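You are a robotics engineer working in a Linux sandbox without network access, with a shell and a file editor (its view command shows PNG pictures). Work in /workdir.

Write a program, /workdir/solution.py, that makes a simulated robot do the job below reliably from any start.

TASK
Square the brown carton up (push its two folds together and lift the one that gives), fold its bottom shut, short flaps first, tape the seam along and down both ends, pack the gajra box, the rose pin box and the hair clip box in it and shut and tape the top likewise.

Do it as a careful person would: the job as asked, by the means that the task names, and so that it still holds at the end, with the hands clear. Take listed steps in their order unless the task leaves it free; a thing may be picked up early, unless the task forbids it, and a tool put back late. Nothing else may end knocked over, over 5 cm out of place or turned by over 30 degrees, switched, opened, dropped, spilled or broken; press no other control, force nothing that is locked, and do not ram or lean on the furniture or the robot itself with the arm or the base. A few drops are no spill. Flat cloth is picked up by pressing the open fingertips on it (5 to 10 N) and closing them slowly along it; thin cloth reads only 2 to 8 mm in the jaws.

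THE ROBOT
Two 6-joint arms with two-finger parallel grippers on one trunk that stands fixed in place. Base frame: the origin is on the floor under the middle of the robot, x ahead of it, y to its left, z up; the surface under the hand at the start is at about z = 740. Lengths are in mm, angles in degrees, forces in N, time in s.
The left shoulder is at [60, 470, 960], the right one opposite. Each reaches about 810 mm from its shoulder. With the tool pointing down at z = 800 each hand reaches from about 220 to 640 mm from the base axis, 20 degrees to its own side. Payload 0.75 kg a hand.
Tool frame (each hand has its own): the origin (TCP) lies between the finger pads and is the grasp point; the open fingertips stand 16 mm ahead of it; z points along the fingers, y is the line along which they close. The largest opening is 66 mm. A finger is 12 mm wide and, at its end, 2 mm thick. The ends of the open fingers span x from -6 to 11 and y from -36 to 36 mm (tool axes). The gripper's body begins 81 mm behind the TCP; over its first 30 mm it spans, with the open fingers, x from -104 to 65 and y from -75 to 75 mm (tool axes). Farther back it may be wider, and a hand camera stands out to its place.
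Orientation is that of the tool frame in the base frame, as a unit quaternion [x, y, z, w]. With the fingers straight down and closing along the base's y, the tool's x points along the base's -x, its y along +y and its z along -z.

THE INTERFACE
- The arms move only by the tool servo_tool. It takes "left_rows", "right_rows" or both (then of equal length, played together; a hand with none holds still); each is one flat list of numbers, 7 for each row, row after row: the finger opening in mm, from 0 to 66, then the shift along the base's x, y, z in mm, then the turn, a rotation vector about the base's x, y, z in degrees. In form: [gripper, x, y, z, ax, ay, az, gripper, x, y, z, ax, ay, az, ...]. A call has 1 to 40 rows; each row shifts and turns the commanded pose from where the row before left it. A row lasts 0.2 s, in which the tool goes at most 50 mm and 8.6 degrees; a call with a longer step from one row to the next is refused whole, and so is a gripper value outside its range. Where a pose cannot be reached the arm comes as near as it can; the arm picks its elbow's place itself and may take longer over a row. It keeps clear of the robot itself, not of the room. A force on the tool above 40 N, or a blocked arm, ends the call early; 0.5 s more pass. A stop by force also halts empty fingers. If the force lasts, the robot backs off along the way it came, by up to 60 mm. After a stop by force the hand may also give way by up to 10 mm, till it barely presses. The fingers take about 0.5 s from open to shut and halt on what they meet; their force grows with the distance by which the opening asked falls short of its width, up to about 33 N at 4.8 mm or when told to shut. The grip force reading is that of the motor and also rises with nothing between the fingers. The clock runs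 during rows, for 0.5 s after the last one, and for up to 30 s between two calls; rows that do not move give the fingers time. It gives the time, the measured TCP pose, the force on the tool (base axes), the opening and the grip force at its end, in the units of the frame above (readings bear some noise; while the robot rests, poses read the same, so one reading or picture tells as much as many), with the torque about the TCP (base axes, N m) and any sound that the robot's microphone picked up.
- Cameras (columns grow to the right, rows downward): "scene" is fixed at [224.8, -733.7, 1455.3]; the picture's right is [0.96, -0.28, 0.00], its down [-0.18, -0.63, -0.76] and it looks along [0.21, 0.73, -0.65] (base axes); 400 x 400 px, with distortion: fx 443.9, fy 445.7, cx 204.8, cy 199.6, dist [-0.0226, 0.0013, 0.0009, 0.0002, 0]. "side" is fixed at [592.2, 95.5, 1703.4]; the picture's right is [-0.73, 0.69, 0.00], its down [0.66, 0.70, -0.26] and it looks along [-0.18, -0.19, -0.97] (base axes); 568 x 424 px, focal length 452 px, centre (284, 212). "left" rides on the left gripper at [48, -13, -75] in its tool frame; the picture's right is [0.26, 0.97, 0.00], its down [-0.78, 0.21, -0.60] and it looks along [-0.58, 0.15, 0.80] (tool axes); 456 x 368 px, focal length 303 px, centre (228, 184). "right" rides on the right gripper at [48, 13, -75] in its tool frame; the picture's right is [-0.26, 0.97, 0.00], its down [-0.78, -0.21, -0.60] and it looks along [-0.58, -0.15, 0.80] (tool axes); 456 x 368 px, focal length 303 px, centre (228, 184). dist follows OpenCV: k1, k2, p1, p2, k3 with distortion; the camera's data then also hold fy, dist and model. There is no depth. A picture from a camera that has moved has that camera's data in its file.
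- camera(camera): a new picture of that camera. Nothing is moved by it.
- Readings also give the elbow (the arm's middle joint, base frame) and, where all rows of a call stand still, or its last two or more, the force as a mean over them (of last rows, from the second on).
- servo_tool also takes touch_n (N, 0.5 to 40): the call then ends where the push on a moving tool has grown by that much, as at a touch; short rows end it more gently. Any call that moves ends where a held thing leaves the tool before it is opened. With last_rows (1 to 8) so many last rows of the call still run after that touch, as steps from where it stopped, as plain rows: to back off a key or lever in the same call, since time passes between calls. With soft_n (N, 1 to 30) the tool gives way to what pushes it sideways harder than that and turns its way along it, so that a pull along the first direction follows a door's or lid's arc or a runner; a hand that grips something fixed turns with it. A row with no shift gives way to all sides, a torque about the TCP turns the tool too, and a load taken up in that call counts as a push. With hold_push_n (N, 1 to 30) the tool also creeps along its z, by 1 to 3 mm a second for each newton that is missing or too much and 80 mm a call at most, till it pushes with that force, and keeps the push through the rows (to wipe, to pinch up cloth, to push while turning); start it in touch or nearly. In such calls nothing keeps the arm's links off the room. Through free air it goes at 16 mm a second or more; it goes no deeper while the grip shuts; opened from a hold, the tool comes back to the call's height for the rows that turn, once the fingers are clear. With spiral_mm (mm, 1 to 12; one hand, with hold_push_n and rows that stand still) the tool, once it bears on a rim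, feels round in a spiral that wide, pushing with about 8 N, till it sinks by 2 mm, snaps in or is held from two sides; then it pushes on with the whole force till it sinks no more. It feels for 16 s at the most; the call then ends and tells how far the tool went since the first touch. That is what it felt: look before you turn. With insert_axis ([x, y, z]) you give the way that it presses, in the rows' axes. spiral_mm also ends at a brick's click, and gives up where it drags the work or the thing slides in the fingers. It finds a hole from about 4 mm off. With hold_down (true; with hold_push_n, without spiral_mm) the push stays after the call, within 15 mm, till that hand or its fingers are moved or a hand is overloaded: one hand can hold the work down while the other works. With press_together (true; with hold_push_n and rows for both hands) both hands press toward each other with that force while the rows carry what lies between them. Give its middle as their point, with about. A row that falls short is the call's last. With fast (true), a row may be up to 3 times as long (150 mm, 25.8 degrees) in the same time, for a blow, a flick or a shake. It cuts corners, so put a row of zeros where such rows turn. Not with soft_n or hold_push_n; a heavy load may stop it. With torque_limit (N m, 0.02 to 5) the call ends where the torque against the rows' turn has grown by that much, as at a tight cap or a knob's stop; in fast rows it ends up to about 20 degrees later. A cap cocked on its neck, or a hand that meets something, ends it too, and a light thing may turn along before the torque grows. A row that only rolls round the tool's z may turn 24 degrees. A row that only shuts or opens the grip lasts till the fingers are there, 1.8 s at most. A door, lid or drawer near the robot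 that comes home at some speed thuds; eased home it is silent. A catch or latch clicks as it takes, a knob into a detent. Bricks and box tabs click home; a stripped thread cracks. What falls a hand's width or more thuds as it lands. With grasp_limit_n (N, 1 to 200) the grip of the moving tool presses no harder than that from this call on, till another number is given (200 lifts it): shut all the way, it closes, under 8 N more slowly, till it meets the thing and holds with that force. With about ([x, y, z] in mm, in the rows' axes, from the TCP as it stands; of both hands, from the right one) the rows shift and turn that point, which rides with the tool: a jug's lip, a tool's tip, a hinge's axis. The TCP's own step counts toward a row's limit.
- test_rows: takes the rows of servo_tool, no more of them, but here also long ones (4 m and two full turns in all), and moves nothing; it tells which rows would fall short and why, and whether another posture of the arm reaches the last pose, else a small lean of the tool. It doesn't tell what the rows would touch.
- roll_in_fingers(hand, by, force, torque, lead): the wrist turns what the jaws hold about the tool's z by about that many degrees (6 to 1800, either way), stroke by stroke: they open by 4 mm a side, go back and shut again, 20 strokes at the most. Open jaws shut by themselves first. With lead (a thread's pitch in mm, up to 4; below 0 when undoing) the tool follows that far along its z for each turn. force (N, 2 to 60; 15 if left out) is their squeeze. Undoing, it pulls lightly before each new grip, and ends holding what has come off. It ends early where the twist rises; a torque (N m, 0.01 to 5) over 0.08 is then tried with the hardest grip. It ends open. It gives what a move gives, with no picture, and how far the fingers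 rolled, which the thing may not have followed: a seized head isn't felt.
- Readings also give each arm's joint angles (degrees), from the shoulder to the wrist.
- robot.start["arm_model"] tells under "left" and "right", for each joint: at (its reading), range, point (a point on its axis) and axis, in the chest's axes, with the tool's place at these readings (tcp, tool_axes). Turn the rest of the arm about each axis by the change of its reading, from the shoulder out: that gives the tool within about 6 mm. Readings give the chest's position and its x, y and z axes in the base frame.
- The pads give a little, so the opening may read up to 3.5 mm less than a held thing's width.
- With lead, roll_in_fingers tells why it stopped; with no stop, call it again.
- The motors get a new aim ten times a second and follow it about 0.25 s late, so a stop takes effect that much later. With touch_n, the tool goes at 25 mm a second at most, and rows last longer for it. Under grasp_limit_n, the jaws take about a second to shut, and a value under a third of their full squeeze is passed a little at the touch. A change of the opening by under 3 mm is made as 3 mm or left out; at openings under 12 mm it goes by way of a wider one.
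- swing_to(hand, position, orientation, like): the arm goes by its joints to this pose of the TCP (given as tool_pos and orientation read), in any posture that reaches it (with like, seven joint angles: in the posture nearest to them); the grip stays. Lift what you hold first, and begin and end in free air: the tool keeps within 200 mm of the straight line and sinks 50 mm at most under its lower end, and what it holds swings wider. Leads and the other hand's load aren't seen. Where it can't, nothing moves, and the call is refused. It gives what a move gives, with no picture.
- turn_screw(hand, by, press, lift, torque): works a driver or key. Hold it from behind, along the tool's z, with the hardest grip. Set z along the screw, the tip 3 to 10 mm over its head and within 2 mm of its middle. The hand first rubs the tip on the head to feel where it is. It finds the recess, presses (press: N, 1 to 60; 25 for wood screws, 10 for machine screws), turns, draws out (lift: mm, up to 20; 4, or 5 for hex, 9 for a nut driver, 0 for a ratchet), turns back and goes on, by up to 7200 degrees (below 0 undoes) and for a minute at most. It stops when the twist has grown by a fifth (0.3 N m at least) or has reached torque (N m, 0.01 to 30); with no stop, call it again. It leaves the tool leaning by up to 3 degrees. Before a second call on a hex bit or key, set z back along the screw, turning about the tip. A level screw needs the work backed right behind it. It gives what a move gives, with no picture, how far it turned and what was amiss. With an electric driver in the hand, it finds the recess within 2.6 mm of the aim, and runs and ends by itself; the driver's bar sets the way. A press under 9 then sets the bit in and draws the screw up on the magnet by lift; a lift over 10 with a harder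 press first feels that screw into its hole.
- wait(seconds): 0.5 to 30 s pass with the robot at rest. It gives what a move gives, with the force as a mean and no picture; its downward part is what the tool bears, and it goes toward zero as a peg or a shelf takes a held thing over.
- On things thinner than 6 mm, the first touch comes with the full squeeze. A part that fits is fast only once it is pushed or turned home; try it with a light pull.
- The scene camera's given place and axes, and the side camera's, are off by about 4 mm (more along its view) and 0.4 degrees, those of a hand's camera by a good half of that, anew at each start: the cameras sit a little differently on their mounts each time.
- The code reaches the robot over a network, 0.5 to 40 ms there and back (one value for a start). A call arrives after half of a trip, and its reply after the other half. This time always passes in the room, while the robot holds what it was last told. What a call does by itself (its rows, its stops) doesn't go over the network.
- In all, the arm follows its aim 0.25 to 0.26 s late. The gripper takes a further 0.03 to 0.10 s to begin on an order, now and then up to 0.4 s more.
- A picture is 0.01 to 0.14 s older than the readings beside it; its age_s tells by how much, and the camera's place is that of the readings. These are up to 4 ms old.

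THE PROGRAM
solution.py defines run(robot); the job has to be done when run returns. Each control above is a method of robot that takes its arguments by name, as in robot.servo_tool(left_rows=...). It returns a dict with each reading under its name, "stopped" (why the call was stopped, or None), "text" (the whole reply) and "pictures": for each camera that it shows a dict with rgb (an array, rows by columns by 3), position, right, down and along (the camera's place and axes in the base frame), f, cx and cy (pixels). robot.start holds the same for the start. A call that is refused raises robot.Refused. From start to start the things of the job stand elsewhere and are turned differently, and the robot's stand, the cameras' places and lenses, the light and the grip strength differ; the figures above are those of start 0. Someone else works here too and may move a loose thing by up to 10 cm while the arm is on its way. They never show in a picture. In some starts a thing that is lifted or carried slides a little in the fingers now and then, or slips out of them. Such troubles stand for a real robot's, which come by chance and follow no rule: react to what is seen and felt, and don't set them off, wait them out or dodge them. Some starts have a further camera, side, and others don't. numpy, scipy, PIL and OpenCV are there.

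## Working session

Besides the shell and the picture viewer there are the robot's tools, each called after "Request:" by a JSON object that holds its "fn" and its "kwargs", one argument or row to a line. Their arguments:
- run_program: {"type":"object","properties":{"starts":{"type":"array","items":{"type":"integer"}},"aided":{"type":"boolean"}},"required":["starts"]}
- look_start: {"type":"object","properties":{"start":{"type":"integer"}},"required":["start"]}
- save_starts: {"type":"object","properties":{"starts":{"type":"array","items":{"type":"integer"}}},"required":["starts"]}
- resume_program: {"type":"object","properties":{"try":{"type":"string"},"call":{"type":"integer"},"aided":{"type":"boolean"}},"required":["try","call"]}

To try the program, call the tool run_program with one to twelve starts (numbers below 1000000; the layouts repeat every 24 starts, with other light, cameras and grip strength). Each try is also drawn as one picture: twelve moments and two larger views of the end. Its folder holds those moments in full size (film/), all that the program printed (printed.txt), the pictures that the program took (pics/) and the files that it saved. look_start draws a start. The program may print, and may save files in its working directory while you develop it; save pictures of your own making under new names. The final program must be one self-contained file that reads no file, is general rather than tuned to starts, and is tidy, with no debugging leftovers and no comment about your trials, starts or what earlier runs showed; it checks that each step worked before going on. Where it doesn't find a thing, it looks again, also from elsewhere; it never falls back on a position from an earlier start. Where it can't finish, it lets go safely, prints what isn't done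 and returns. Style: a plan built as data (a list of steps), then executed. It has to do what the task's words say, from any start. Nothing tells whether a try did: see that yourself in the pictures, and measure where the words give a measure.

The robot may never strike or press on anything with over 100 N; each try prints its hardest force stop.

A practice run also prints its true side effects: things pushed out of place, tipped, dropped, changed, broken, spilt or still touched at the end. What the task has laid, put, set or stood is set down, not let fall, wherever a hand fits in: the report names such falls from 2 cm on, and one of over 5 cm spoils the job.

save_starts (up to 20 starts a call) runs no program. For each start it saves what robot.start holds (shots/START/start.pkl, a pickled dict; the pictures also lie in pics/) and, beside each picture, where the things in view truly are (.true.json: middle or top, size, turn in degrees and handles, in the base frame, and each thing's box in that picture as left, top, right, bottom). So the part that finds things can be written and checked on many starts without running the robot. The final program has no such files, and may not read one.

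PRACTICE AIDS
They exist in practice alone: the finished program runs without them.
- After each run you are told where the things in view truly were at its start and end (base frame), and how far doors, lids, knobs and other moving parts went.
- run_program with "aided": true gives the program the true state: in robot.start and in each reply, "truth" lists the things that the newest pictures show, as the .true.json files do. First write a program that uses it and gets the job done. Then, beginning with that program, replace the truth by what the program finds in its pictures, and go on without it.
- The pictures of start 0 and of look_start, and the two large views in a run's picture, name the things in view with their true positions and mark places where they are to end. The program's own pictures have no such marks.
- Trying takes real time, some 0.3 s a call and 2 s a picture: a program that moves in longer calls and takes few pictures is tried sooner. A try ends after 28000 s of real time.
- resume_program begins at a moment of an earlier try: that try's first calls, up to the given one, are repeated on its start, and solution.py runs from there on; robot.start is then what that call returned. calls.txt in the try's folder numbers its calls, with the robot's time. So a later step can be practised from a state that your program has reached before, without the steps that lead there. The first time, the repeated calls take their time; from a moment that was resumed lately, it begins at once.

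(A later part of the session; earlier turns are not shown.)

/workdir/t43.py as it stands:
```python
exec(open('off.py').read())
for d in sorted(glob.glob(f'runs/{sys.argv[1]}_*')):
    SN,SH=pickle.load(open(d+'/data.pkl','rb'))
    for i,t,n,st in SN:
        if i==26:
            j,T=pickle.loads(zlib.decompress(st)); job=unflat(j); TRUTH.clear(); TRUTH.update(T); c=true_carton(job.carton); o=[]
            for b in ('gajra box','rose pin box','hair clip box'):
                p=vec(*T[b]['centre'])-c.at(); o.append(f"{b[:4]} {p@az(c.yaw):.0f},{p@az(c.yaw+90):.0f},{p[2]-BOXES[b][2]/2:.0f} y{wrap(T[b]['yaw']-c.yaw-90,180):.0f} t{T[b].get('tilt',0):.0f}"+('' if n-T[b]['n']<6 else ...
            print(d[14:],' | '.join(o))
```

```bash
cd /workdir && python3 t43.py 130; python3 t54.py 130 | tail -30; wc src/*.py
```

```text
62 gajr -65,5,7 y-2 t0 | rose -2,-1,4 y-0 t0 | hair 60,-26,7 y-5 t0
64 gajr -64,9,7 y-4 t0 | rose 3,7,4 y-2 t0 | hair 66,-3,7 y-3 t0
69 gajr -62,3,7 y1 t0 | rose 3,2,4 y-1 t0 | hair 67,-10,7 y0 t0
69 gajr -63,4,7 y1 t0 | rose 3,3,4 y-1 t0 | hair 24,192,7 y-1 t0 old77
86 gajr -64,3,7 y-2 t0 | rose -0,1,4 y-1 t0 | hair 63,-7,7 y-2 t0
90 gajr -65,2,7 y-4 t0 | rose -1,-4,4 y-0 t0 | hair 62,-6,7 y1 t0
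90 gajr -69,3,7 y-3 t0 old82 | rose -2,-3,3 y-0 t0 | hair 8,204,7 y3 t0 old135
91 gajr -61,8,7 y-2 t0 | rose 5,4,4 y-1 t0 | hair 71,-3,7 y-1 t0
92 gajr -66,5,7 y-4 t0 | rose -2,2,4 y-1 t0 | hair 62,-16,7 y1 t0
92 gajr -67,5,7 y-4 t0 old37 | rose -2,2,4 y-0 t0 | hair 61,-12,7 y1 t0 old79
92 gajr -65,10,7 y-4 t0 old147 | rose -1,3,4 y-0 t0 | hair 62,-8,7 y1 t0 old189
93 gajr -64,3,7 y-0 t0 | rose 1,2,4 y-0 t0 | hair 65,-11,7 y-0 t0
93 gajr -66,6,7 y-0 t0 old79 | rose 1,3,3 y-1 t0 | hair 63,-8,7 y-1 t0 old80
94 gajr -65,4,7 y1 t0 | rose -1,-0,4 y-1 t0 | hair 62,-23,7 y2 t0
95 gajr -59,7,7 y-0 t0 | rose 6,-3,4 y-2 t0 | hair 69,-2,7 y1 t0
95 gajr -62,4,7 y-1 t0 old136 | rose 4,-6,4 y-2 t0 | hair 66,-3,7 y-0 t0 old175
96 gajr -70,6,7 y0 t0 | rose 0,3,4 y-2 t0 | hair 65,1,7 y-1 t0
97 gajr -61,7,7 y-1 t0 | rose 5,2,4 y-2 t0 | hair 68,-6,7 y-3 t0
   337   1862  14686 src/core.py
   181    748  10859 src/dev.py
   353   2428  20358 src/eyes.py
    10     46    315 src/head.py
  1141   7445  62935 src/job.py
    43    199   1863 src/main.py
   121    767   5317 src/moves.py
   223   1426   9376 src/shapes.py
  2409  14921 125709 total
```

```bash
cd /workdir && ls -la m.png && ls bak && diff -r src bak/s130 && echo same
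```

```text
-rw-r--r-- 1 agent agent 502048 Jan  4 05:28 m.png
1
s100
s112
s116
s117
s122
s123
s124
s126
s128
s130
s96
s99
same
```

View /workdir/m.png

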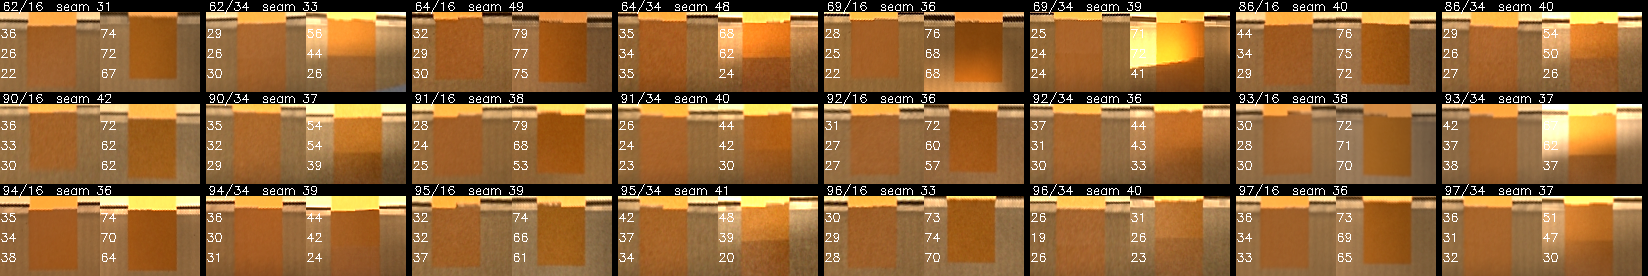

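```bash
cd /workdir && cat src/head.py src/core.py src/main.py; awk 'length>120{c[FILENAME]++} END{for(f in c) print f,c[f]}' src/*.py
```

```text
"""Squares up a flat carton, folds and tapes its bottom, packs three boxes in it, and folds and tapes its top."""

import re
from dataclasses import dataclass, replace
from itertools import product

import cv2
import numpy as np
from scipy.optimize import least_squares
from scipy.spatial.transform import Rotation

# ---------------------------------------------------------------- geometry

X, Y, Z = np.eye(3)
HANDS = ("left", "right")
TABLE = 740.0


def vec(*values):
    return np.array(values, float)


def unit(v):
    return np.asarray(v, float) / np.linalg.norm(v)


def at_most(v, length):
    return v * min(1, length / (np.linalg.norm(v) + 1e-9))


def level(v):
    """The horizontal direction of a vector."""
    return unit(vec(v[0], v[1], 0))


def az(degrees):
    """The horizontal direction with this azimuth."""
    return vec(np.cos(np.radians(degrees)), np.sin(np.radians(degrees)), 0)


def azimuth(v):
    return np.degrees(np.arctan2(v[1], v[0]))


def wrap(degrees, period=360):
    return (degrees + period / 2) % period - period / 2


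def sin(degrees):
    return np.sin(np.radians(degrees))


def cos(degrees):
    return np.cos(np.radians(degrees))


def rmat(rotation_vector):
    return Rotation.from_rotvec(rotation_vector, degrees=True).as_matrix()


def rvec(R):
    return Rotation.from_matrix(R).as_rotvec(degrees=True)


def rot(axis, degrees):
    x, y, z = unit(axis)
    K = np.array([[0, -z, y], [z, 0, -x], [-y, x, 0]])
    return np.eye(3) + sin(degrees) * K + (1 - cos(degrees)) * K @ K


def slerp(A, B, t):
    return rmat(rvec(B @ A.T) * t) @ A


def tool(z, y):
    """The tool frame whose fingers point along z and close along y."""
    z = unit(z)
    y = unit(y - z * np.dot(y, z))
    return np.column_stack([np.cross(y, z), y, z])


def leaning(d, tilt):
    """Fingers side by side, tilted from straight down toward the direction d."""
    return tool(unit(d) * sin(tilt) - Z * cos(tilt), np.cross(Z, d))


DOWN = tool(-Z, Y)
HALF_TURN = rot(Z, 180)

# ---------------------------------------------------------------- the arms

SHOULDER = {"left": vec(60, 470, 960), "right": vec(60, -470, 960)}
MIRROR = {"left": -1, "right": 1}
UPPER_ARM, FOREARM, HAND, TIP = vec(60, 0, 300), 300.0, 215.7, 16.0
LENS = {hand: vec(48, 13 * side, -91) for hand, side in MIRROR.items()}  # a hand's camera, from the fingertips
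SIGHT = {hand: vec(-0.58, -0.15 * side, 0.8) for hand, side in MIRROR.items()}
FLANGE = np.array([[0, 0, 1], [0, 1, 0], [-1, 0, 0.0]])
STIFFNESS = vec(60, 250, 220, 30, 100, 30)  # N m per radian
FRICTION = vec(0.28, 0.57, 0.49, 0.11, 0.10, 0.27)  # degrees that a moving joint trails
SAG = vec(0, 1.0, 1.25, 7.0, 5.0, 0)  # degrees per metre of lever


def chain(hand, q):
    """Fingertip place, tool frame, and each joint's place and axis at joint angles q."""
    s = MIRROR[hand]
    waist = rot(Z, s * q[0])
    elbow = SHOULDER[hand] + waist @ rot(Y, q[1]) @ UPPER_ARM
    fore = waist @ rot(Y, q[1] + q[2] - 90) @ rot(X, s * q[3])
    wrist = elbow + fore[:, 0] * FOREARM
    R = fore @ rot(Y, q[4]) @ rot(X, s * q[5]) @ FLANGE
    places = np.array([SHOULDER[hand], SHOULDER[hand], elbow, wrist, wrist, wrist])
    axes = np.array([s * Z, waist[:, 1], waist[:, 1], s * fore[:, 0], fore[:, 1], s * R[:, 2]])
    return wrist + R[:, 2] * HAND, R, places, axes


def joints(hand, tip, R, near=None):
    """Joint angles for a fingertip pose, with the wrist bent down or else as near as may be to other angles.
    Beyond the reach they are those of the stretched arm."""
    s = MIRROR[hand]
    w = tip - R[:, 2] * HAND - SHOULDER[hand]
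    upper = np.linalg.norm(UPPER_ARM)
    d = min(np.linalg.norm(w), upper + FOREARM - 1)
    at_shoulder = np.degrees(np.arccos((upper**2 + d**2 - FOREARM**2) / (2 * upper * d)))
    at_elbow = np.degrees(np.arccos((upper**2 + FOREARM**2 - d**2) / (2 * upper * FOREARM)))
    crank = np.degrees(np.arctan2(UPPER_ARM[0], UPPER_ARM[2]))
    q2 = 90 - np.degrees(np.arctan2(w[2], np.hypot(w[0], w[1]))) - at_shoulder - crank
    q3 = 180 - at_elbow + crank
    M = (rot(Z, azimuth(w)) @ rot(Y, q2 + q3 - 90)).T @ R @ FLANGE.T
    q4, q6 = np.degrees(np.arctan2([M[1, 0], M[0, 1]], [-M[2, 0], M[0, 2]]))
    q = vec(s * azimuth(w), q2, q3, s * q4, np.degrees(np.arccos(np.clip(M[0, 0], -1, 1))), s * q6)
    if near is None:
        return q
    both = [near + wrap(p - near) for p in (q, q * vec(1, 1, 1, 1, -1, 1) + vec(0, 0, 0, 180, 0, 180))]
    return min(both, key=lambda p: np.abs(p - near).sum())


def densely(ways):
    """The waypoints, with more in between."""
    yield ways[0]
    for a, b in zip(ways, ways[1:]):
        count = 1 + int(max(np.linalg.norm(b.tip - a.tip) / 30, np.linalg.norm(rvec(b.R @ a.R.T)) / 15))
        yield from (a.toward(b, (i + 1) / count) for i in range(count))


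def margin(hand, ways, near=None):
    """How far, roughly in degrees, a path stays from the arm's limits (below 0: beyond them)."""
    least = np.inf
    for way in densely(ways):
        q = near = joints(hand, way.tip, way.R, near)
        reach = np.linalg.norm(way.tip - way.R[:, 2] * HAND - SHOULDER[hand])
        least = min(least, (597 - reach) / 2, 68 - q[1], 150 - q[2], 168 - abs(q[3]),
                    116 - q[4], q[4] + 98, abs(q[4]) - 12, 171 - abs(q[5]))
    return least


def give(hand, q, push):
    """Degrees by which the joints yield to the arm's weight and to the hand's push."""
    tip, R, places, axes = chain(hand, q)

    def lever(point, force):
        return np.sum(np.cross(point - places, force) * axes, axis=1) / 1000

    elbow, wrist = places[2], places[3]
    weight = (lever(wrist + R[:, 2] * 80, -Z) + lever((elbow + wrist) / 2, -Z) * vec(0, 1, 1, 0, 0, 0)
              + lever(elbow, -Z) * vec(0, 1.5, 0, 0, 0, 0))
    return SAG * weight - np.degrees(lever(tip, push) / STIFFNESS)


class Way:
    """A waypoint: fingertip place, tool frame, opening (None keeps it) and the hand's push."""

    def __init__(self, tip, R, grip=None, push=(0, 0, 0)):
        self.tip, self.R, self.grip, self.push = np.asarray(tip, float), R, grip, np.asarray(push, float)

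    def shifted(self, by, grip=None, push=(0, 0, 0)):
        return Way(self.tip + by, self.R, grip, push)

    def toward(self, end, share):
        return Way(self.tip + (end.tip - self.tip) * share, slerp(self.R, end.R, share),
                   self.grip if end.grip is None else end.grip, self.push + (end.push - self.push) * share)


class Trouble(Exception):
    """A step did not work."""


class Rig:
    """Moves the fingertips along waypoints, making up for the joints' zero errors, sag and friction."""

    def __init__(self, robot):
        self.robot = robot
        self.reading = robot.start
        self.sent, self.goal, self.q, self.aim, self.slack = {}, {}, {}, {}, {}
        self.zero = {hand: np.zeros(6) for hand in HANDS}
        self.relaxed, self.heard, self.stop = set(), "", ""
        for hand in HANDS:
            self.restart(hand, 66.0)
            self.sent[hand] = (vec(*self.reading[hand + "_tool_pos"]) + Z * 8, DOWN)

    def note(self, reply):
        self.reading = reply
        self.heard += reply.get("heard", "")
        return reply

    def rips(self):
        """How often the tape has been heard to unroll without parting in between."""
        return max(part.count("rip") for part in self.heard.split("snap"))

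    def read_angles(self, hand):
        R = Rotation.from_quat(self.reading[hand + "_orientation"]).as_matrix()
        rough = np.delete(vec(*self.reading[hand + "_joint angles"]), 2)
        return joints(hand, vec(*self.reading[hand + "_tool_pos"]) + R[:, 2] * TIP, R, rough)

    def angles(self, hand):
        return self.read_angles(hand) + self.zero[hand]

    def pose(self, hand):
        return chain(hand, self.angles(hand))[:2]

    def set_zero(self, hand, zero):
        self.q[hand], self.zero[hand] = self.q[hand] + zero - self.zero[hand], zero
        self.goal[hand] = Way(*chain(hand, self.q[hand])[:2], self.goal[hand].grip)

    def force(self, hand):
        return vec(*self.reading.get(hand + "_mean force", self.reading[hand + "_ft_force"]))

    def lag(self, hand):
        return self.pose(hand)[0] - self.goal[hand].tip

    def width(self, hand):
        return self.reading[hand + "_grip_width"]

    def squeeze(self, hand):
        return max(self.reading[hand + "_finger_force"], 1)

    def restart(self, hand, grip, push=(0, 0, 0)):
        """Reckons a hand's command from its measured pose."""
        goal = self.goal[hand] = Way(*self.pose(hand), grip, push)
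        q = self.q[hand] = self.angles(hand)
        self.aim[hand], self.slack[hand] = q - self.zero[hand] - give(hand, q, goal.push), np.zeros(6)
        self.sent[hand] = self.command(hand, goal)

    def halt(self, *moved):
        """A stop ends both hands' push. Those that did not move are sent to their goals again with the next move."""
        goals, self.relaxed = dict(self.goal), set(HANDS)
        for hand in HANDS:
            self.restart(hand, goals[hand].grip)
        self.goal.update({hand: goals[hand] for hand in HANDS if hand not in moved})

    def fall_short(self):
        """Takes back the commands that an arm could not follow. Returns whether they missed by only a little."""
        worst, self.q = 0, {hand: self.angles(hand) for hand in HANDS}
        for hand, mm, turn in re.findall(r"(\w+) hand out of reach.*short by (\S+) mm and (\S+)", self.reading["text"]):
            (p, R), goal = self.sent[hand], self.goal[hand]
            self.restart(hand, goal.grip, goal.push)
            shift, twist = self.sent[hand][0] - p, rvec(self.sent[hand][1] @ R.T)
            self.sent[hand] = (p + at_most(shift, float(mm)), rmat(at_most(twist, float(turn))) @ R)
            worst = max(worst, float(mm) + 2 * float(turn))
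        return worst < 16

    def lost_grip(self, widths):
        """Whether fingers that were shut on something of these widths now close further."""
        self.note(self.robot.wait(seconds=1.5))
        return any(self.goal[hand].grip == 0 and width > 1 and self.width(hand) < max(0.6 * width, width - 9, 1)
                   for hand, width in widths.items())

    def command(self, hand, way):
        """The TCP pose to ask for so that the hand gets to this waypoint."""
        q = self.q[hand] = joints(hand, way.tip, way.R, self.q[hand])
        aim = q - self.zero[hand] - give(hand, q, way.push)
        self.slack[hand] = np.clip(self.slack[hand] + (aim - self.aim[hand]) / 0.4, -1, 1)
        self.aim[hand] = aim
        tip, R = chain(hand, aim + FRICTION * self.slack[hand] * (abs(q[4]) > 8))[:2]
        return tip - R[:, 2] * TIP, R

    def subdivide(self, paths, step, turn):
        """The hands' waypoints side by side, in steps of a row's length."""
        plan, starts = [], self.goal
        for i in range(max(map(len, paths.values()))):
            ends = {hand: path[min(i, len(path) - 1)] for hand, path in paths.items()}
            count = 1 + int(max(max(np.linalg.norm(end.tip - starts[hand].tip) / step,
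                                    np.linalg.norm(rvec(end.R @ starts[hand].R.T)) / turn)
                                for hand, end in ends.items()) - 1e-6)
            plan += [{hand: starts[hand].toward(end, (j + 1) / count) for hand, end in ends.items()}
                     for j in range(count)]
            starts = plan[-1]
        return plan

    def play(self, plan, options):
        """Plays as much of a plan as fits in one call. Returns the rest of it."""
        rows, trail = {hand: [] for hand in (*self.relaxed, *plan[0])}, []
        while plan and len(trail) < 35:
            self.goal.update(plan[0])
            plan, ends = plan[1:], {hand: self.command(hand, self.goal[hand]) for hand in rows}
            steps = {hand: (p - self.sent[hand][0], rvec(R @ self.sent[hand][1].T)) for hand, (p, R) in ends.items()}
            parts = 1 + int((np.linalg.norm(list(steps.values()), axis=2) / (48, 8.3)).max())
            for _ in range(parts):
                for hand, (shift, turn) in steps.items():
                    rows[hand] += np.r_[self.goal[hand].grip, shift / parts, turn / parts].tolist()
                    self.sent[hand] = (self.sent[hand][0] + shift / parts, rmat(turn / parts) @ self.sent[hand][1])
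                trail.append((plan, dict(self.goal), dict(self.sent)))
        reply = self.note(self.robot.servo_tool(**{hand + "_rows": rows[hand] for hand in rows}, **options))
        self.stop = reply["stopped"] or "".join(str(reply[key]) for key in reply if "out of reach" in key)
        row = re.search(r"row (\d+)", self.stop)
        plan, self.goal, self.sent = trail[:int(row[1]) if row else None][-1]
        self.relaxed = set()
        return plan

    def move(self, step=30, turn=6, rest=0, free=0, options=None, **paths):
        """Plays each hand's waypoints, together. A free move also corrects that share of what the model missed.
        Returns whether it ran to its end. It goes on where a row fell a little short or a grip only gave a little."""
        plan = self.subdivide({hand: path if isinstance(path, list) else [path] for hand, path in paths.items()},
                              step, turn)
        plan += plan[-1:] * rest
        while plan:
            widths = {hand: self.width(hand) for hand in paths}
            plan = self.play(plan, options or {})
            if self.reading["stopped"]:
                if "left the tool" not in self.stop or self.lost_grip(widths):
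                    self.halt(*paths)
                    return False
                self.halt()
            elif self.stop and not self.fall_short():
                return False
        for hand in paths if free and not self.stop else ():
            (tip, R), goal, (p, S) = self.pose(hand), self.goal[hand], self.sent[hand]
            miss = tip - R[:, 2] * TIP - goal.tip + goal.R[:, 2] * TIP
            self.sent[hand] = (p + miss * free, S @ slerp(np.eye(3), goal.R.T @ R, free))
        return True

    def swing(self, hand, q, push=(0, 0, 0)):
        """Goes by the joints to a posture; unlike a move, this can pass the straight wrist."""
        self.q[hand], goal = q, Way(*chain(hand, q)[:2], self.goal[hand].grip, push)
        p, R = self.command(hand, goal)
        self.note(self.robot.swing_to(hand=hand, position=p.tolist(), like=np.insert(self.aim[hand], 2, 0).tolist(),
                                      orientation=Rotation.from_matrix(R).as_quat().tolist()))
        self.sent[hand], self.goal[hand] = (p, R), goal
        if self.reading["stopped"]:
            self.halt(hand)
            raise Trouble(self.reading["stopped"].split(";")[0])

    def shift(self, hand, by, grip=None, **how):
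        return self.move(**{hand: self.goal[hand].shifted(by, grip)}, **how)

    def grip(self, hand, opening, rest=3):
        goal = self.goal[hand]
        return self.move(**{hand: goal.shifted(0, opening, goal.push)}, rest=rest)


# ---------------------------------------------------------------- the plan

# Each stage is a list of steps. After trouble its stage begins again; steps that are done already do nothing.
SEALING = [(Job.fetch_gun,), (Job.fold_short_flap, "near"), (Job.fold_short_flap, "far"), (Job.raise_flap,),
           (Job.shut_long_flaps,), (Job.tack_seam,), (Job.tape_seam,), (Job.end_taping,), (Job.check_tape,)]
PLAN = [
    ("find the things", [(Job.survey,), (Job.calibrate,)]),
    ("square the carton up", [(Job.find_stance,), (Job.clear_table,), (Job.slide_flat,), (Job.squeeze_open,),
                              (Job.stand_up,), (Job.bend_square,)]),
    ("shut and tape the bottom", SEALING),
    ("turn the carton over", [(Job.push_aside,), (Job.turn_over,)]),
    ("make room for the hand", [(Job.open_flap,)]),
    ("pack the gajra box", [(Job.hand_over, "gajra box"), (Job.pack, "gajra box", -1)]),
    ("pack the hair clip box", [(Job.hand_over, "hair clip box"), (Job.pack, "hair clip box", 1)]),
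    ("pack the rose pin box", [(Job.hand_over, "rose pin box"), (Job.pack, "rose pin box", 0)]),
    ("shut and tape the top", SEALING),
]
ATTEMPTS = 12


def execute(job, name, steps):
    """Returns whether the stage got done."""
    for attempt in range(ATTEMPTS):
        job.attempt = attempt
        try:
            for action, *arguments in steps:
                action(job, *arguments)
            return True
        except (Trouble, job.rig.robot.Refused) as trouble:
            print(f"Trying to {name}: {trouble}.")
            job.let_go()
    return False


def run(robot):
    job = Job(robot)
    for done, (name, steps) in enumerate(PLAN):
        if not execute(job, name, steps):
            print("Not done: " + "; ".join(name for name, _ in PLAN[done:]) + ".")
            return
    print("The carton is packed and taped shut.")
src/job.py 19
src/moves.py 1
src/shapes.py 2
src/eyes.py 6
src/dev.py 23
```

```bash
cd /workdir && cat src/shapes.py src/moves.py
```

```text
# ---------------------------------------------------------------- the things

BOXES = {"gajra box": vec(125, 52, 36), "hair clip box": vec(85, 50, 34), "rose pin box": vec(105, 45, 30)}
CARD = 3.5
LENGTH, WIDTH, FLAP = 200.0, 140.0, 70.0
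GUN_WEIGHT, ROLLER = Z * 3.3, 12.0
SIDES, SHORT = ("near", "right", "far", "left"), ("near", "far")
SIGNS = np.array([(1, 1), (1, -1), (-1, -1), (-1, 1)])


def quad(middle, a, b):
    return middle + SIGNS[:, :1] * a + SIGNS[:, 1:] * b


class Block:
    """A solid cuboid."""

    def __init__(self, centre, R, size):
        self.centre, self.R, self.half = np.asarray(centre, float), R, np.asarray(size, float) / 2

    def distance(self, points):
        beyond = np.abs((points - self.centre) @ self.R) - self.half
        return np.linalg.norm(np.maximum(beyond, 0), axis=-1) + np.minimum(beyond.max(axis=-1), 0)

    def blocks(self):
        return [self]

    def faces(self):
        a = (self.R * self.half).T
        return np.array([quad(self.centre + s * a[i], a[i - 1], a[i - 2]) for i in range(3) for s in (1, -1)])


@dataclass
class Thing:
    """Something whose middle is at x, y and whose long side has the azimuth yaw."""
    x: float
    y: float
    yaw: float

    def at(self, along=0, across=0, z=TABLE):
        return vec(self.x, self.y, z) + az(self.yaw) * along + az(self.yaw + 90) * across

    def block(self, along, across, low, size):
        return Block(self.at(along, across, low + size[2] / 2), rot(Z, self.yaw), size)

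    def faces(self):
        return np.concatenate([block.faces() for block in self.blocks()])

    def colour(self):
        return {Gun: "red", Nose: "tape", Carton: "carton"}.get(type(self)) or self.name

    def patches(self, eye):
        """Its colours with their faces, as seen from a place; each hides the later ones."""
        return [(self.colour(), self.faces())]

    def corners(self):
        return self.faces().reshape(-1, 3)

    def apart(self, other):
        """Roughly how far, in mm, this pose is from another."""
        return np.hypot(self.x - other.x, self.y - other.y) + abs(wrap(self.yaw - other.yaw, 180))


@dataclass
class Box(Thing):
    name: str
    size: np.ndarray
    foot: float = TABLE

    def blocks(self):
        return [self.block(0, 0, self.foot, self.size)]


@dataclass
class Gun(Thing):
    """The tape gun, its nose toward yaw. Roll is 0 where it lies hub up, 90 standing on the tape and 180 hub down."""
    roll: int = 0

    def axes(self):
        return rot(Z, self.yaw) @ rot(Y, {0: 0, 90: -21, 180: -4}[self.roll]) @ rot(X, -self.roll)

    def point(self, *local):
        return self.at(z=TABLE + 29 + 20 * sin(self.roll)) + vec(*local) @ self.axes().T

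    def apart(self, other):
        return np.hypot(self.x - other.x, self.y - other.y) + abs(wrap(self.yaw - other.yaw)) + abs(self.roll - other.roll)

    def blocks(self):
        """The handle, the roll, the nose and the side plate."""
        parts = (((-89, -18, 0), (128, 22, 36)), ((35, 8.5, 0), (104, 104, 58)), ((115, -35, 0), (76, 56, 56)),
                 ((20, -16, -27), (130, 48, 4)))
        return [Block(self.point(*centre), self.axes(), size) for centre, size in parts]

    def patches(self, eye):
        side = np.sign((eye - self.point(0, 0, 0)) @ self.axes()[:, 2])
        ring, axle = np.array([az(a) for a in range(0, 390, 30)]), vec(35, 8.5, 2)
        disc = np.array([[ring[0], *ring[i:i + 3]] for i in range(0, 12, 2)])
        band = np.array([[a + Z, b + Z, b - Z, a - Z] for a, b in zip(ring, ring[1:])])
        hub, roll = axle + disc * 38 + Z * 25 * side, axle + np.r_[band, disc + Z * side] * (54, 54, 24)
        plate = [(None, self.point([(-45, -40, -27), (-45, 8, -27), (55, 28, -27), (155, -58, -27)]))]
        return plate * int(side < 0) + [("red", np.r_[self.blocks()[0].faces(), self.point(*hub)]), ("tape", self.point(*roll))]


@dataclass
class Nose(Thing):
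    """The taped nose of the hanging gun. It travels toward yaw and the handle leans that way. The roller lies aside
    to the left of x, y, z, and the nose is swung to the left."""
    z: float
    lean: float
    aside: float = 0.0
    swing: float = 0.0

    def axes(self):
        return gun_axes(az(self.yaw), self.lean) @ rot(Y, -self.swing)

    def faces(self):
        rim = np.array([vec(-100, 5, 0)] + [az(a) * 12.5 for a in range(-85, 96, 30)] + [vec(-100, 15, 0)])
        band = np.array([[a + Z * 24, b + Z * 24, b - Z * 24, a - Z * 24] for a, b in zip(rim, rim[1:])])
        return self.at(0, self.aside, self.z) + band @ self.axes().T


class Leaflet(Thing):
    """The leaning sheet, given by the middle of its foot, with yaw pointing to its back."""

    def axes(self):
        return rot(Z, self.yaw) @ rot(Y, 36)

    def blocks(self):
        return [Block(self.at() + self.axes() @ vec(60, 0, 164), self.axes(), (120, 420, 328))]

    @staticmethod
    def is_blank(across, up):
        """Whether the sheet shows bare paper at these places, and none of its eight drawings."""
        drawn = (np.abs(np.abs(np.abs(across) - 102) - 51) < 40) & (np.abs(np.abs(up - 126) - 62) < 32)
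        return (np.abs(across) < 210) & (up > 0) & ~drawn


@dataclass
class Carton(Thing):
    """The carton: lying, standing bottom up on its top flaps, or upright. Shear is the angle between its walls.
    Standing, its yaw points to the robot, and the last four tell how far the upper flaps are folded in."""
    stance: str = "lying"
    shear: float = 2.0
    near: float = 0.0
    right: float = 0.0
    far: float = 0.0
    left: float = 0.0

    def is_open(self):
        return self.stance != "lying" or self.shear > 35

    def frame(self):
        """Its middle, and the directions of the long walls, the short walls and the tube."""
        e = az(self.yaw)
        if self.stance == "lying":
            n, z = Z, TABLE + CARD + WIDTH / 2 * sin(self.shear)
        else:
            n, z = np.cross(Z, e), TABLE + (116 if self.stance == "bottom up" else 52.5)
        return vec(self.x, self.y, z), e, e * cos(self.shear) + n * sin(self.shear), np.cross(e, n)

    def hinge(self, side, end=1):
        """The middle of a flap's crease and the outward normal of its wall."""
        middle, e, s, k = self.frame()
        sign = 1 if side in ("near", "right") else -1
        if side in SHORT:
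            return middle + e * sign * LENGTH / 2 + k * end * 42, np.cross(s, k) * sign
        return middle + s * sign * WIDTH / 2 + k * end * 45.5, np.cross(k, e) * sign

    def top(self):
        """The height of the shut long flaps."""
        return TABLE + (95 if self.stance == "upright" else 164)

    def tape(self):
        """Places along the middle of the tape, for each of its parts."""
        places = {"seam": [self.at(along, 0, self.top()) for along in range(-90, 91, 20)]}
        for side, end in zip(SHORT, (1, -1)):
            places[side + " wall"] = [self.at(end * (LENGTH / 2 + CARD), 0, self.top() - down) for down in (11, 30, 50)]
        return places

    def faces(self):
        k, faces = self.frame()[3], []
        for side in SIDES:
            (upper, out), lower = self.hinge(side), self.hinge(side, -1)[0]
            along = np.cross(k, out) * (WIDTH if side in SHORT else LENGTH) / 2
            faces.append(quad((upper + lower) / 2 + out * CARD, along * 1.03, (upper - lower) / 2))
            for end, crease, angle in ((1, upper, getattr(self, side)), (-1, lower, 90 * (self.stance == "upright"))):
                up, face = k * end * cos(angle) - out * sin(angle), out * cos(angle) + k * end * sin(angle)
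                faces.append(quad(crease + up * FLAP / 2 + face * CARD * 0.7, along, up * FLAP / 2))
        return np.array(faces)

    def corners(self):
        if self.shear > 5:
            return super().corners()
        profile = ((-170, 0), (30, 0), (170, 5), (170, 12), (-30, 12), (-170, 7))
        return np.array([self.at(along, across, TABLE + z) for along, z in profile for across in (-116, 116)])

    def blocks(self):
        R = rot(Z, self.yaw)
        corners = self.corners() @ R
        low, high = corners.min(axis=0), corners.max(axis=0)
        return [Block(R @ (low + high) / 2, R, high - low)]


def hand_points(opening):
    """Points on the outside of a gripper, from the fingertips in the tool's axes."""
    points = [(x, side * (opening / 2 + 2 + 0.31 * d), -d) for d in (0, 15, 30, 48, 65)
              for x in (-6 - 0.34 * d, 0, 6 + 0.43 * d) for side in (1, -1)]
    points += [(x, y, -d) for d in (88, 111) for x in (-33, 0, 33) for y in (-75, -38, 0, 38, 75)]
    points += [(65, y, -d) for d in (81, 111) for y in (-25, 0, 25)]
    points += [(x, y, -d) for d in (111, 151) for x in (-55, -108) for y in (-22, 22)]
    points += [(x, y, -d) for d in (165, 216) for x, y in 28 * SIGNS]
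    return np.array(points)


def arm_blocks(hand, q):
    """A gripper's fingers, body and cameras, its wrist and its forearm."""
    tip, R, places, axes = chain(hand, q)
    parts = (((3, 0, -45), (50, 60, 70)), ((0, 0, -100), (66, 150, 26)), ((50, 0, -96), (32, 50, 32)),
             ((-80, 0, -131), (56, 46, 42)), ((0, 0, -175), (60, 60, 130)))
    along = unit(places[3] - places[2])
    return [Block(tip + R @ centre, R, size) for centre, size in parts] + [
        Block((places[2] + places[3]) / 2, tool(along, axes[4]), (60, 70, FOREARM + 40))]

# ---------------------------------------------------------------- planning free moves


def clearance(ways, blocks, opening=None, load=None):
    """The least distance of a hand, and of the points it carries, from some blocks."""
    points = []
    for way in ways:
        opening = opening if way.grip is None else way.grip
        local = hand_points(opening or 0) if load is None else np.r_[hand_points(opening or 0), load]
        points.append(way.tip + local @ way.R.T)
    return min([block.distance(np.concatenate(points)).min() for block in blocks], default=np.inf)


def ease(hand, ways, blocks, slack=0):
    """Up to 24 for a path that keeps off the arm's limits and the blocks; 0 where it cannot be taken."""
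    room = min(clearance(densely(ways), blocks) + slack, 12)
    play = min(margin(hand, ways) + slack / 2, 12) if room > 0 else 0
    return room + play if play > 0 else 0


def choose(hand, options, blocks=(), slack=0):
    """Of (cost, waypoints, result) options, the result that is easiest for its cost."""
    best = (-np.inf, None)
    for cost, ways, result in sorted(options, key=lambda option: option[0]):
        if 24 - cost <= best[0]:
            break
        value = ease(hand, ways, blocks, slack)
        if value and value - cost > best[0]:
            best = (value - cost, result)
    return best[1]


def joint_path(hand, stops):
    """Joint angles in small steps through these postures."""
    path = []
    for a, b in zip(stops, stops[1:]):
        count = 1 + int(np.abs((b - a) / vec(4, 5, 5, 7, 7, 7)).max())
        path += [a + (b - a) * t for t in np.arange(1, count + 1) / count]
    return path


def route(hand, first, last, blocks, opening, load=None):
    """Postures to pass between two postures so as to keep clear of the blocks."""
    def lifted(q, height):
        tip, R = chain(hand, q)[:2]
        return joints(hand, tip + Z * height, R, q)

    def room(path):
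        return clearance([Way(*chain(hand, q)[:2]) for q in path], blocks, opening, load)

    enough, best = min(25, room([first, last]) - 3), (-np.inf, [first, last])
    for up, over, back in sorted(product((0, 50, 110, 180), (0, 50, 110, 180), (0, 15, 35)),
                                 key=lambda option: option[0] + option[1] + 6 * option[2]):
        a, b = lifted(first, up), lifted(last, over)
        stops = [first, a, (a + b) / 2 - vec(0, back, 0, 0, 0, 0), b, last]
        if all(np.all(np.abs(q - stop)[3:] < 45) and q[4] < max(122, stop[4] + 1) for q, stop in ((a, first), (b, last))):
            best = max(best, (room(joint_path(hand, stops)), stops), key=lambda option: option[0])
        if best[0] >= enough:
            break
    return best[1]


def touch_down(way):
    """Waypoints that ease a hand down onto something hard and then build up its push."""
    return ([way.shifted(Z * height, way.grip) for height in range(15, -1, -3)]
            + [way.shifted(0, way.grip, way.push * share) for share in (0.3, 0.65, 1)])


def viewpoint(hand, target, R, distance):
    """The waypoint from which a hand's camera has a place in the middle of its picture."""
    return Way(target - R @ (SIGHT[hand] * distance + LENS[hand]), R, 66)


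def box_grip(box, tilt=0, along=0, side=0, depth=20):
    """The fingertips' pose for holding a box across its width."""
    return Way(box.at(along, 0, box.foot + box.size[2] - depth), rot(az(box.yaw), side) @ leaning(az(box.yaw), tilt))


def in_hand(thing, way):
    """The corners of a thing that is gripped at a waypoint, in the tool's axes."""
    return (thing.corners() - way.tip) @ way.R


def carried(way, frame):
    """A function that gives the waypoint for other places of a frame (origin, axes) that is fixed to the hand."""
    tip, R = frame[1].T @ (way.tip - frame[0]), frame[1].T @ way.R
    return lambda origin, axes, **more: Way(origin + axes @ tip, axes @ R, **more)


def wall_frame(carton):
    """The frame of the long wall by which the carton is stood up and carried."""
    (hinge, out), k = carton.hinge("right"), carton.frame()[3]
    return hinge, np.column_stack([np.cross(out, k), out, k])


def gun_grip(gun):
    """The fingertips' pose for holding the lying gun by its handle."""
    tip, R = gun.at(-43, -18, TABLE + 3), rot(Z, gun.yaw) @ DOWN @ HALF_TURN
    roll = joints("right", tip, R)[5]
    return Way(tip, R @ rot(Z, np.clip(roll, -167, 167) - roll), 55)


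def handle_grip(pad, yaw, roll, tilt, side=0):
    """The fingertips' pose that puts the pads at a place on the fallen gun's handle."""
    R = rot(az(yaw), side) @ leaning(az(yaw), tilt) @ rot(Z, roll)
    return Way(pad + R[:, 2] * 20, R, 60)


def with_gun(way):
    """The nearest waypoint that the right arm reaches while it carries the gun."""
    wrist = way.tip - way.R[:, 2] * HAND - SHOULDER["right"]
    out, roll = np.hypot(*wrist[:2]), joints("right", way.tip, way.R)[5]
    shift = np.clip(out, 280, np.sqrt(575**2 - wrist[2]**2)) - out
    return Way(way.tip + level(wrist) * shift, way.R @ rot(Z, np.clip(roll, -160, 160) - roll), 0, GUN_WEIGHT)


def gun_axes(t, lean):
    """The axes of the gun hanging nose down, leaning toward the direction t in which it travels."""
    nose, flank = -Z * cos(lean) - t * sin(lean), np.cross(Z, t)
    return np.column_stack([nose, np.cross(flank, nose), flank])
```

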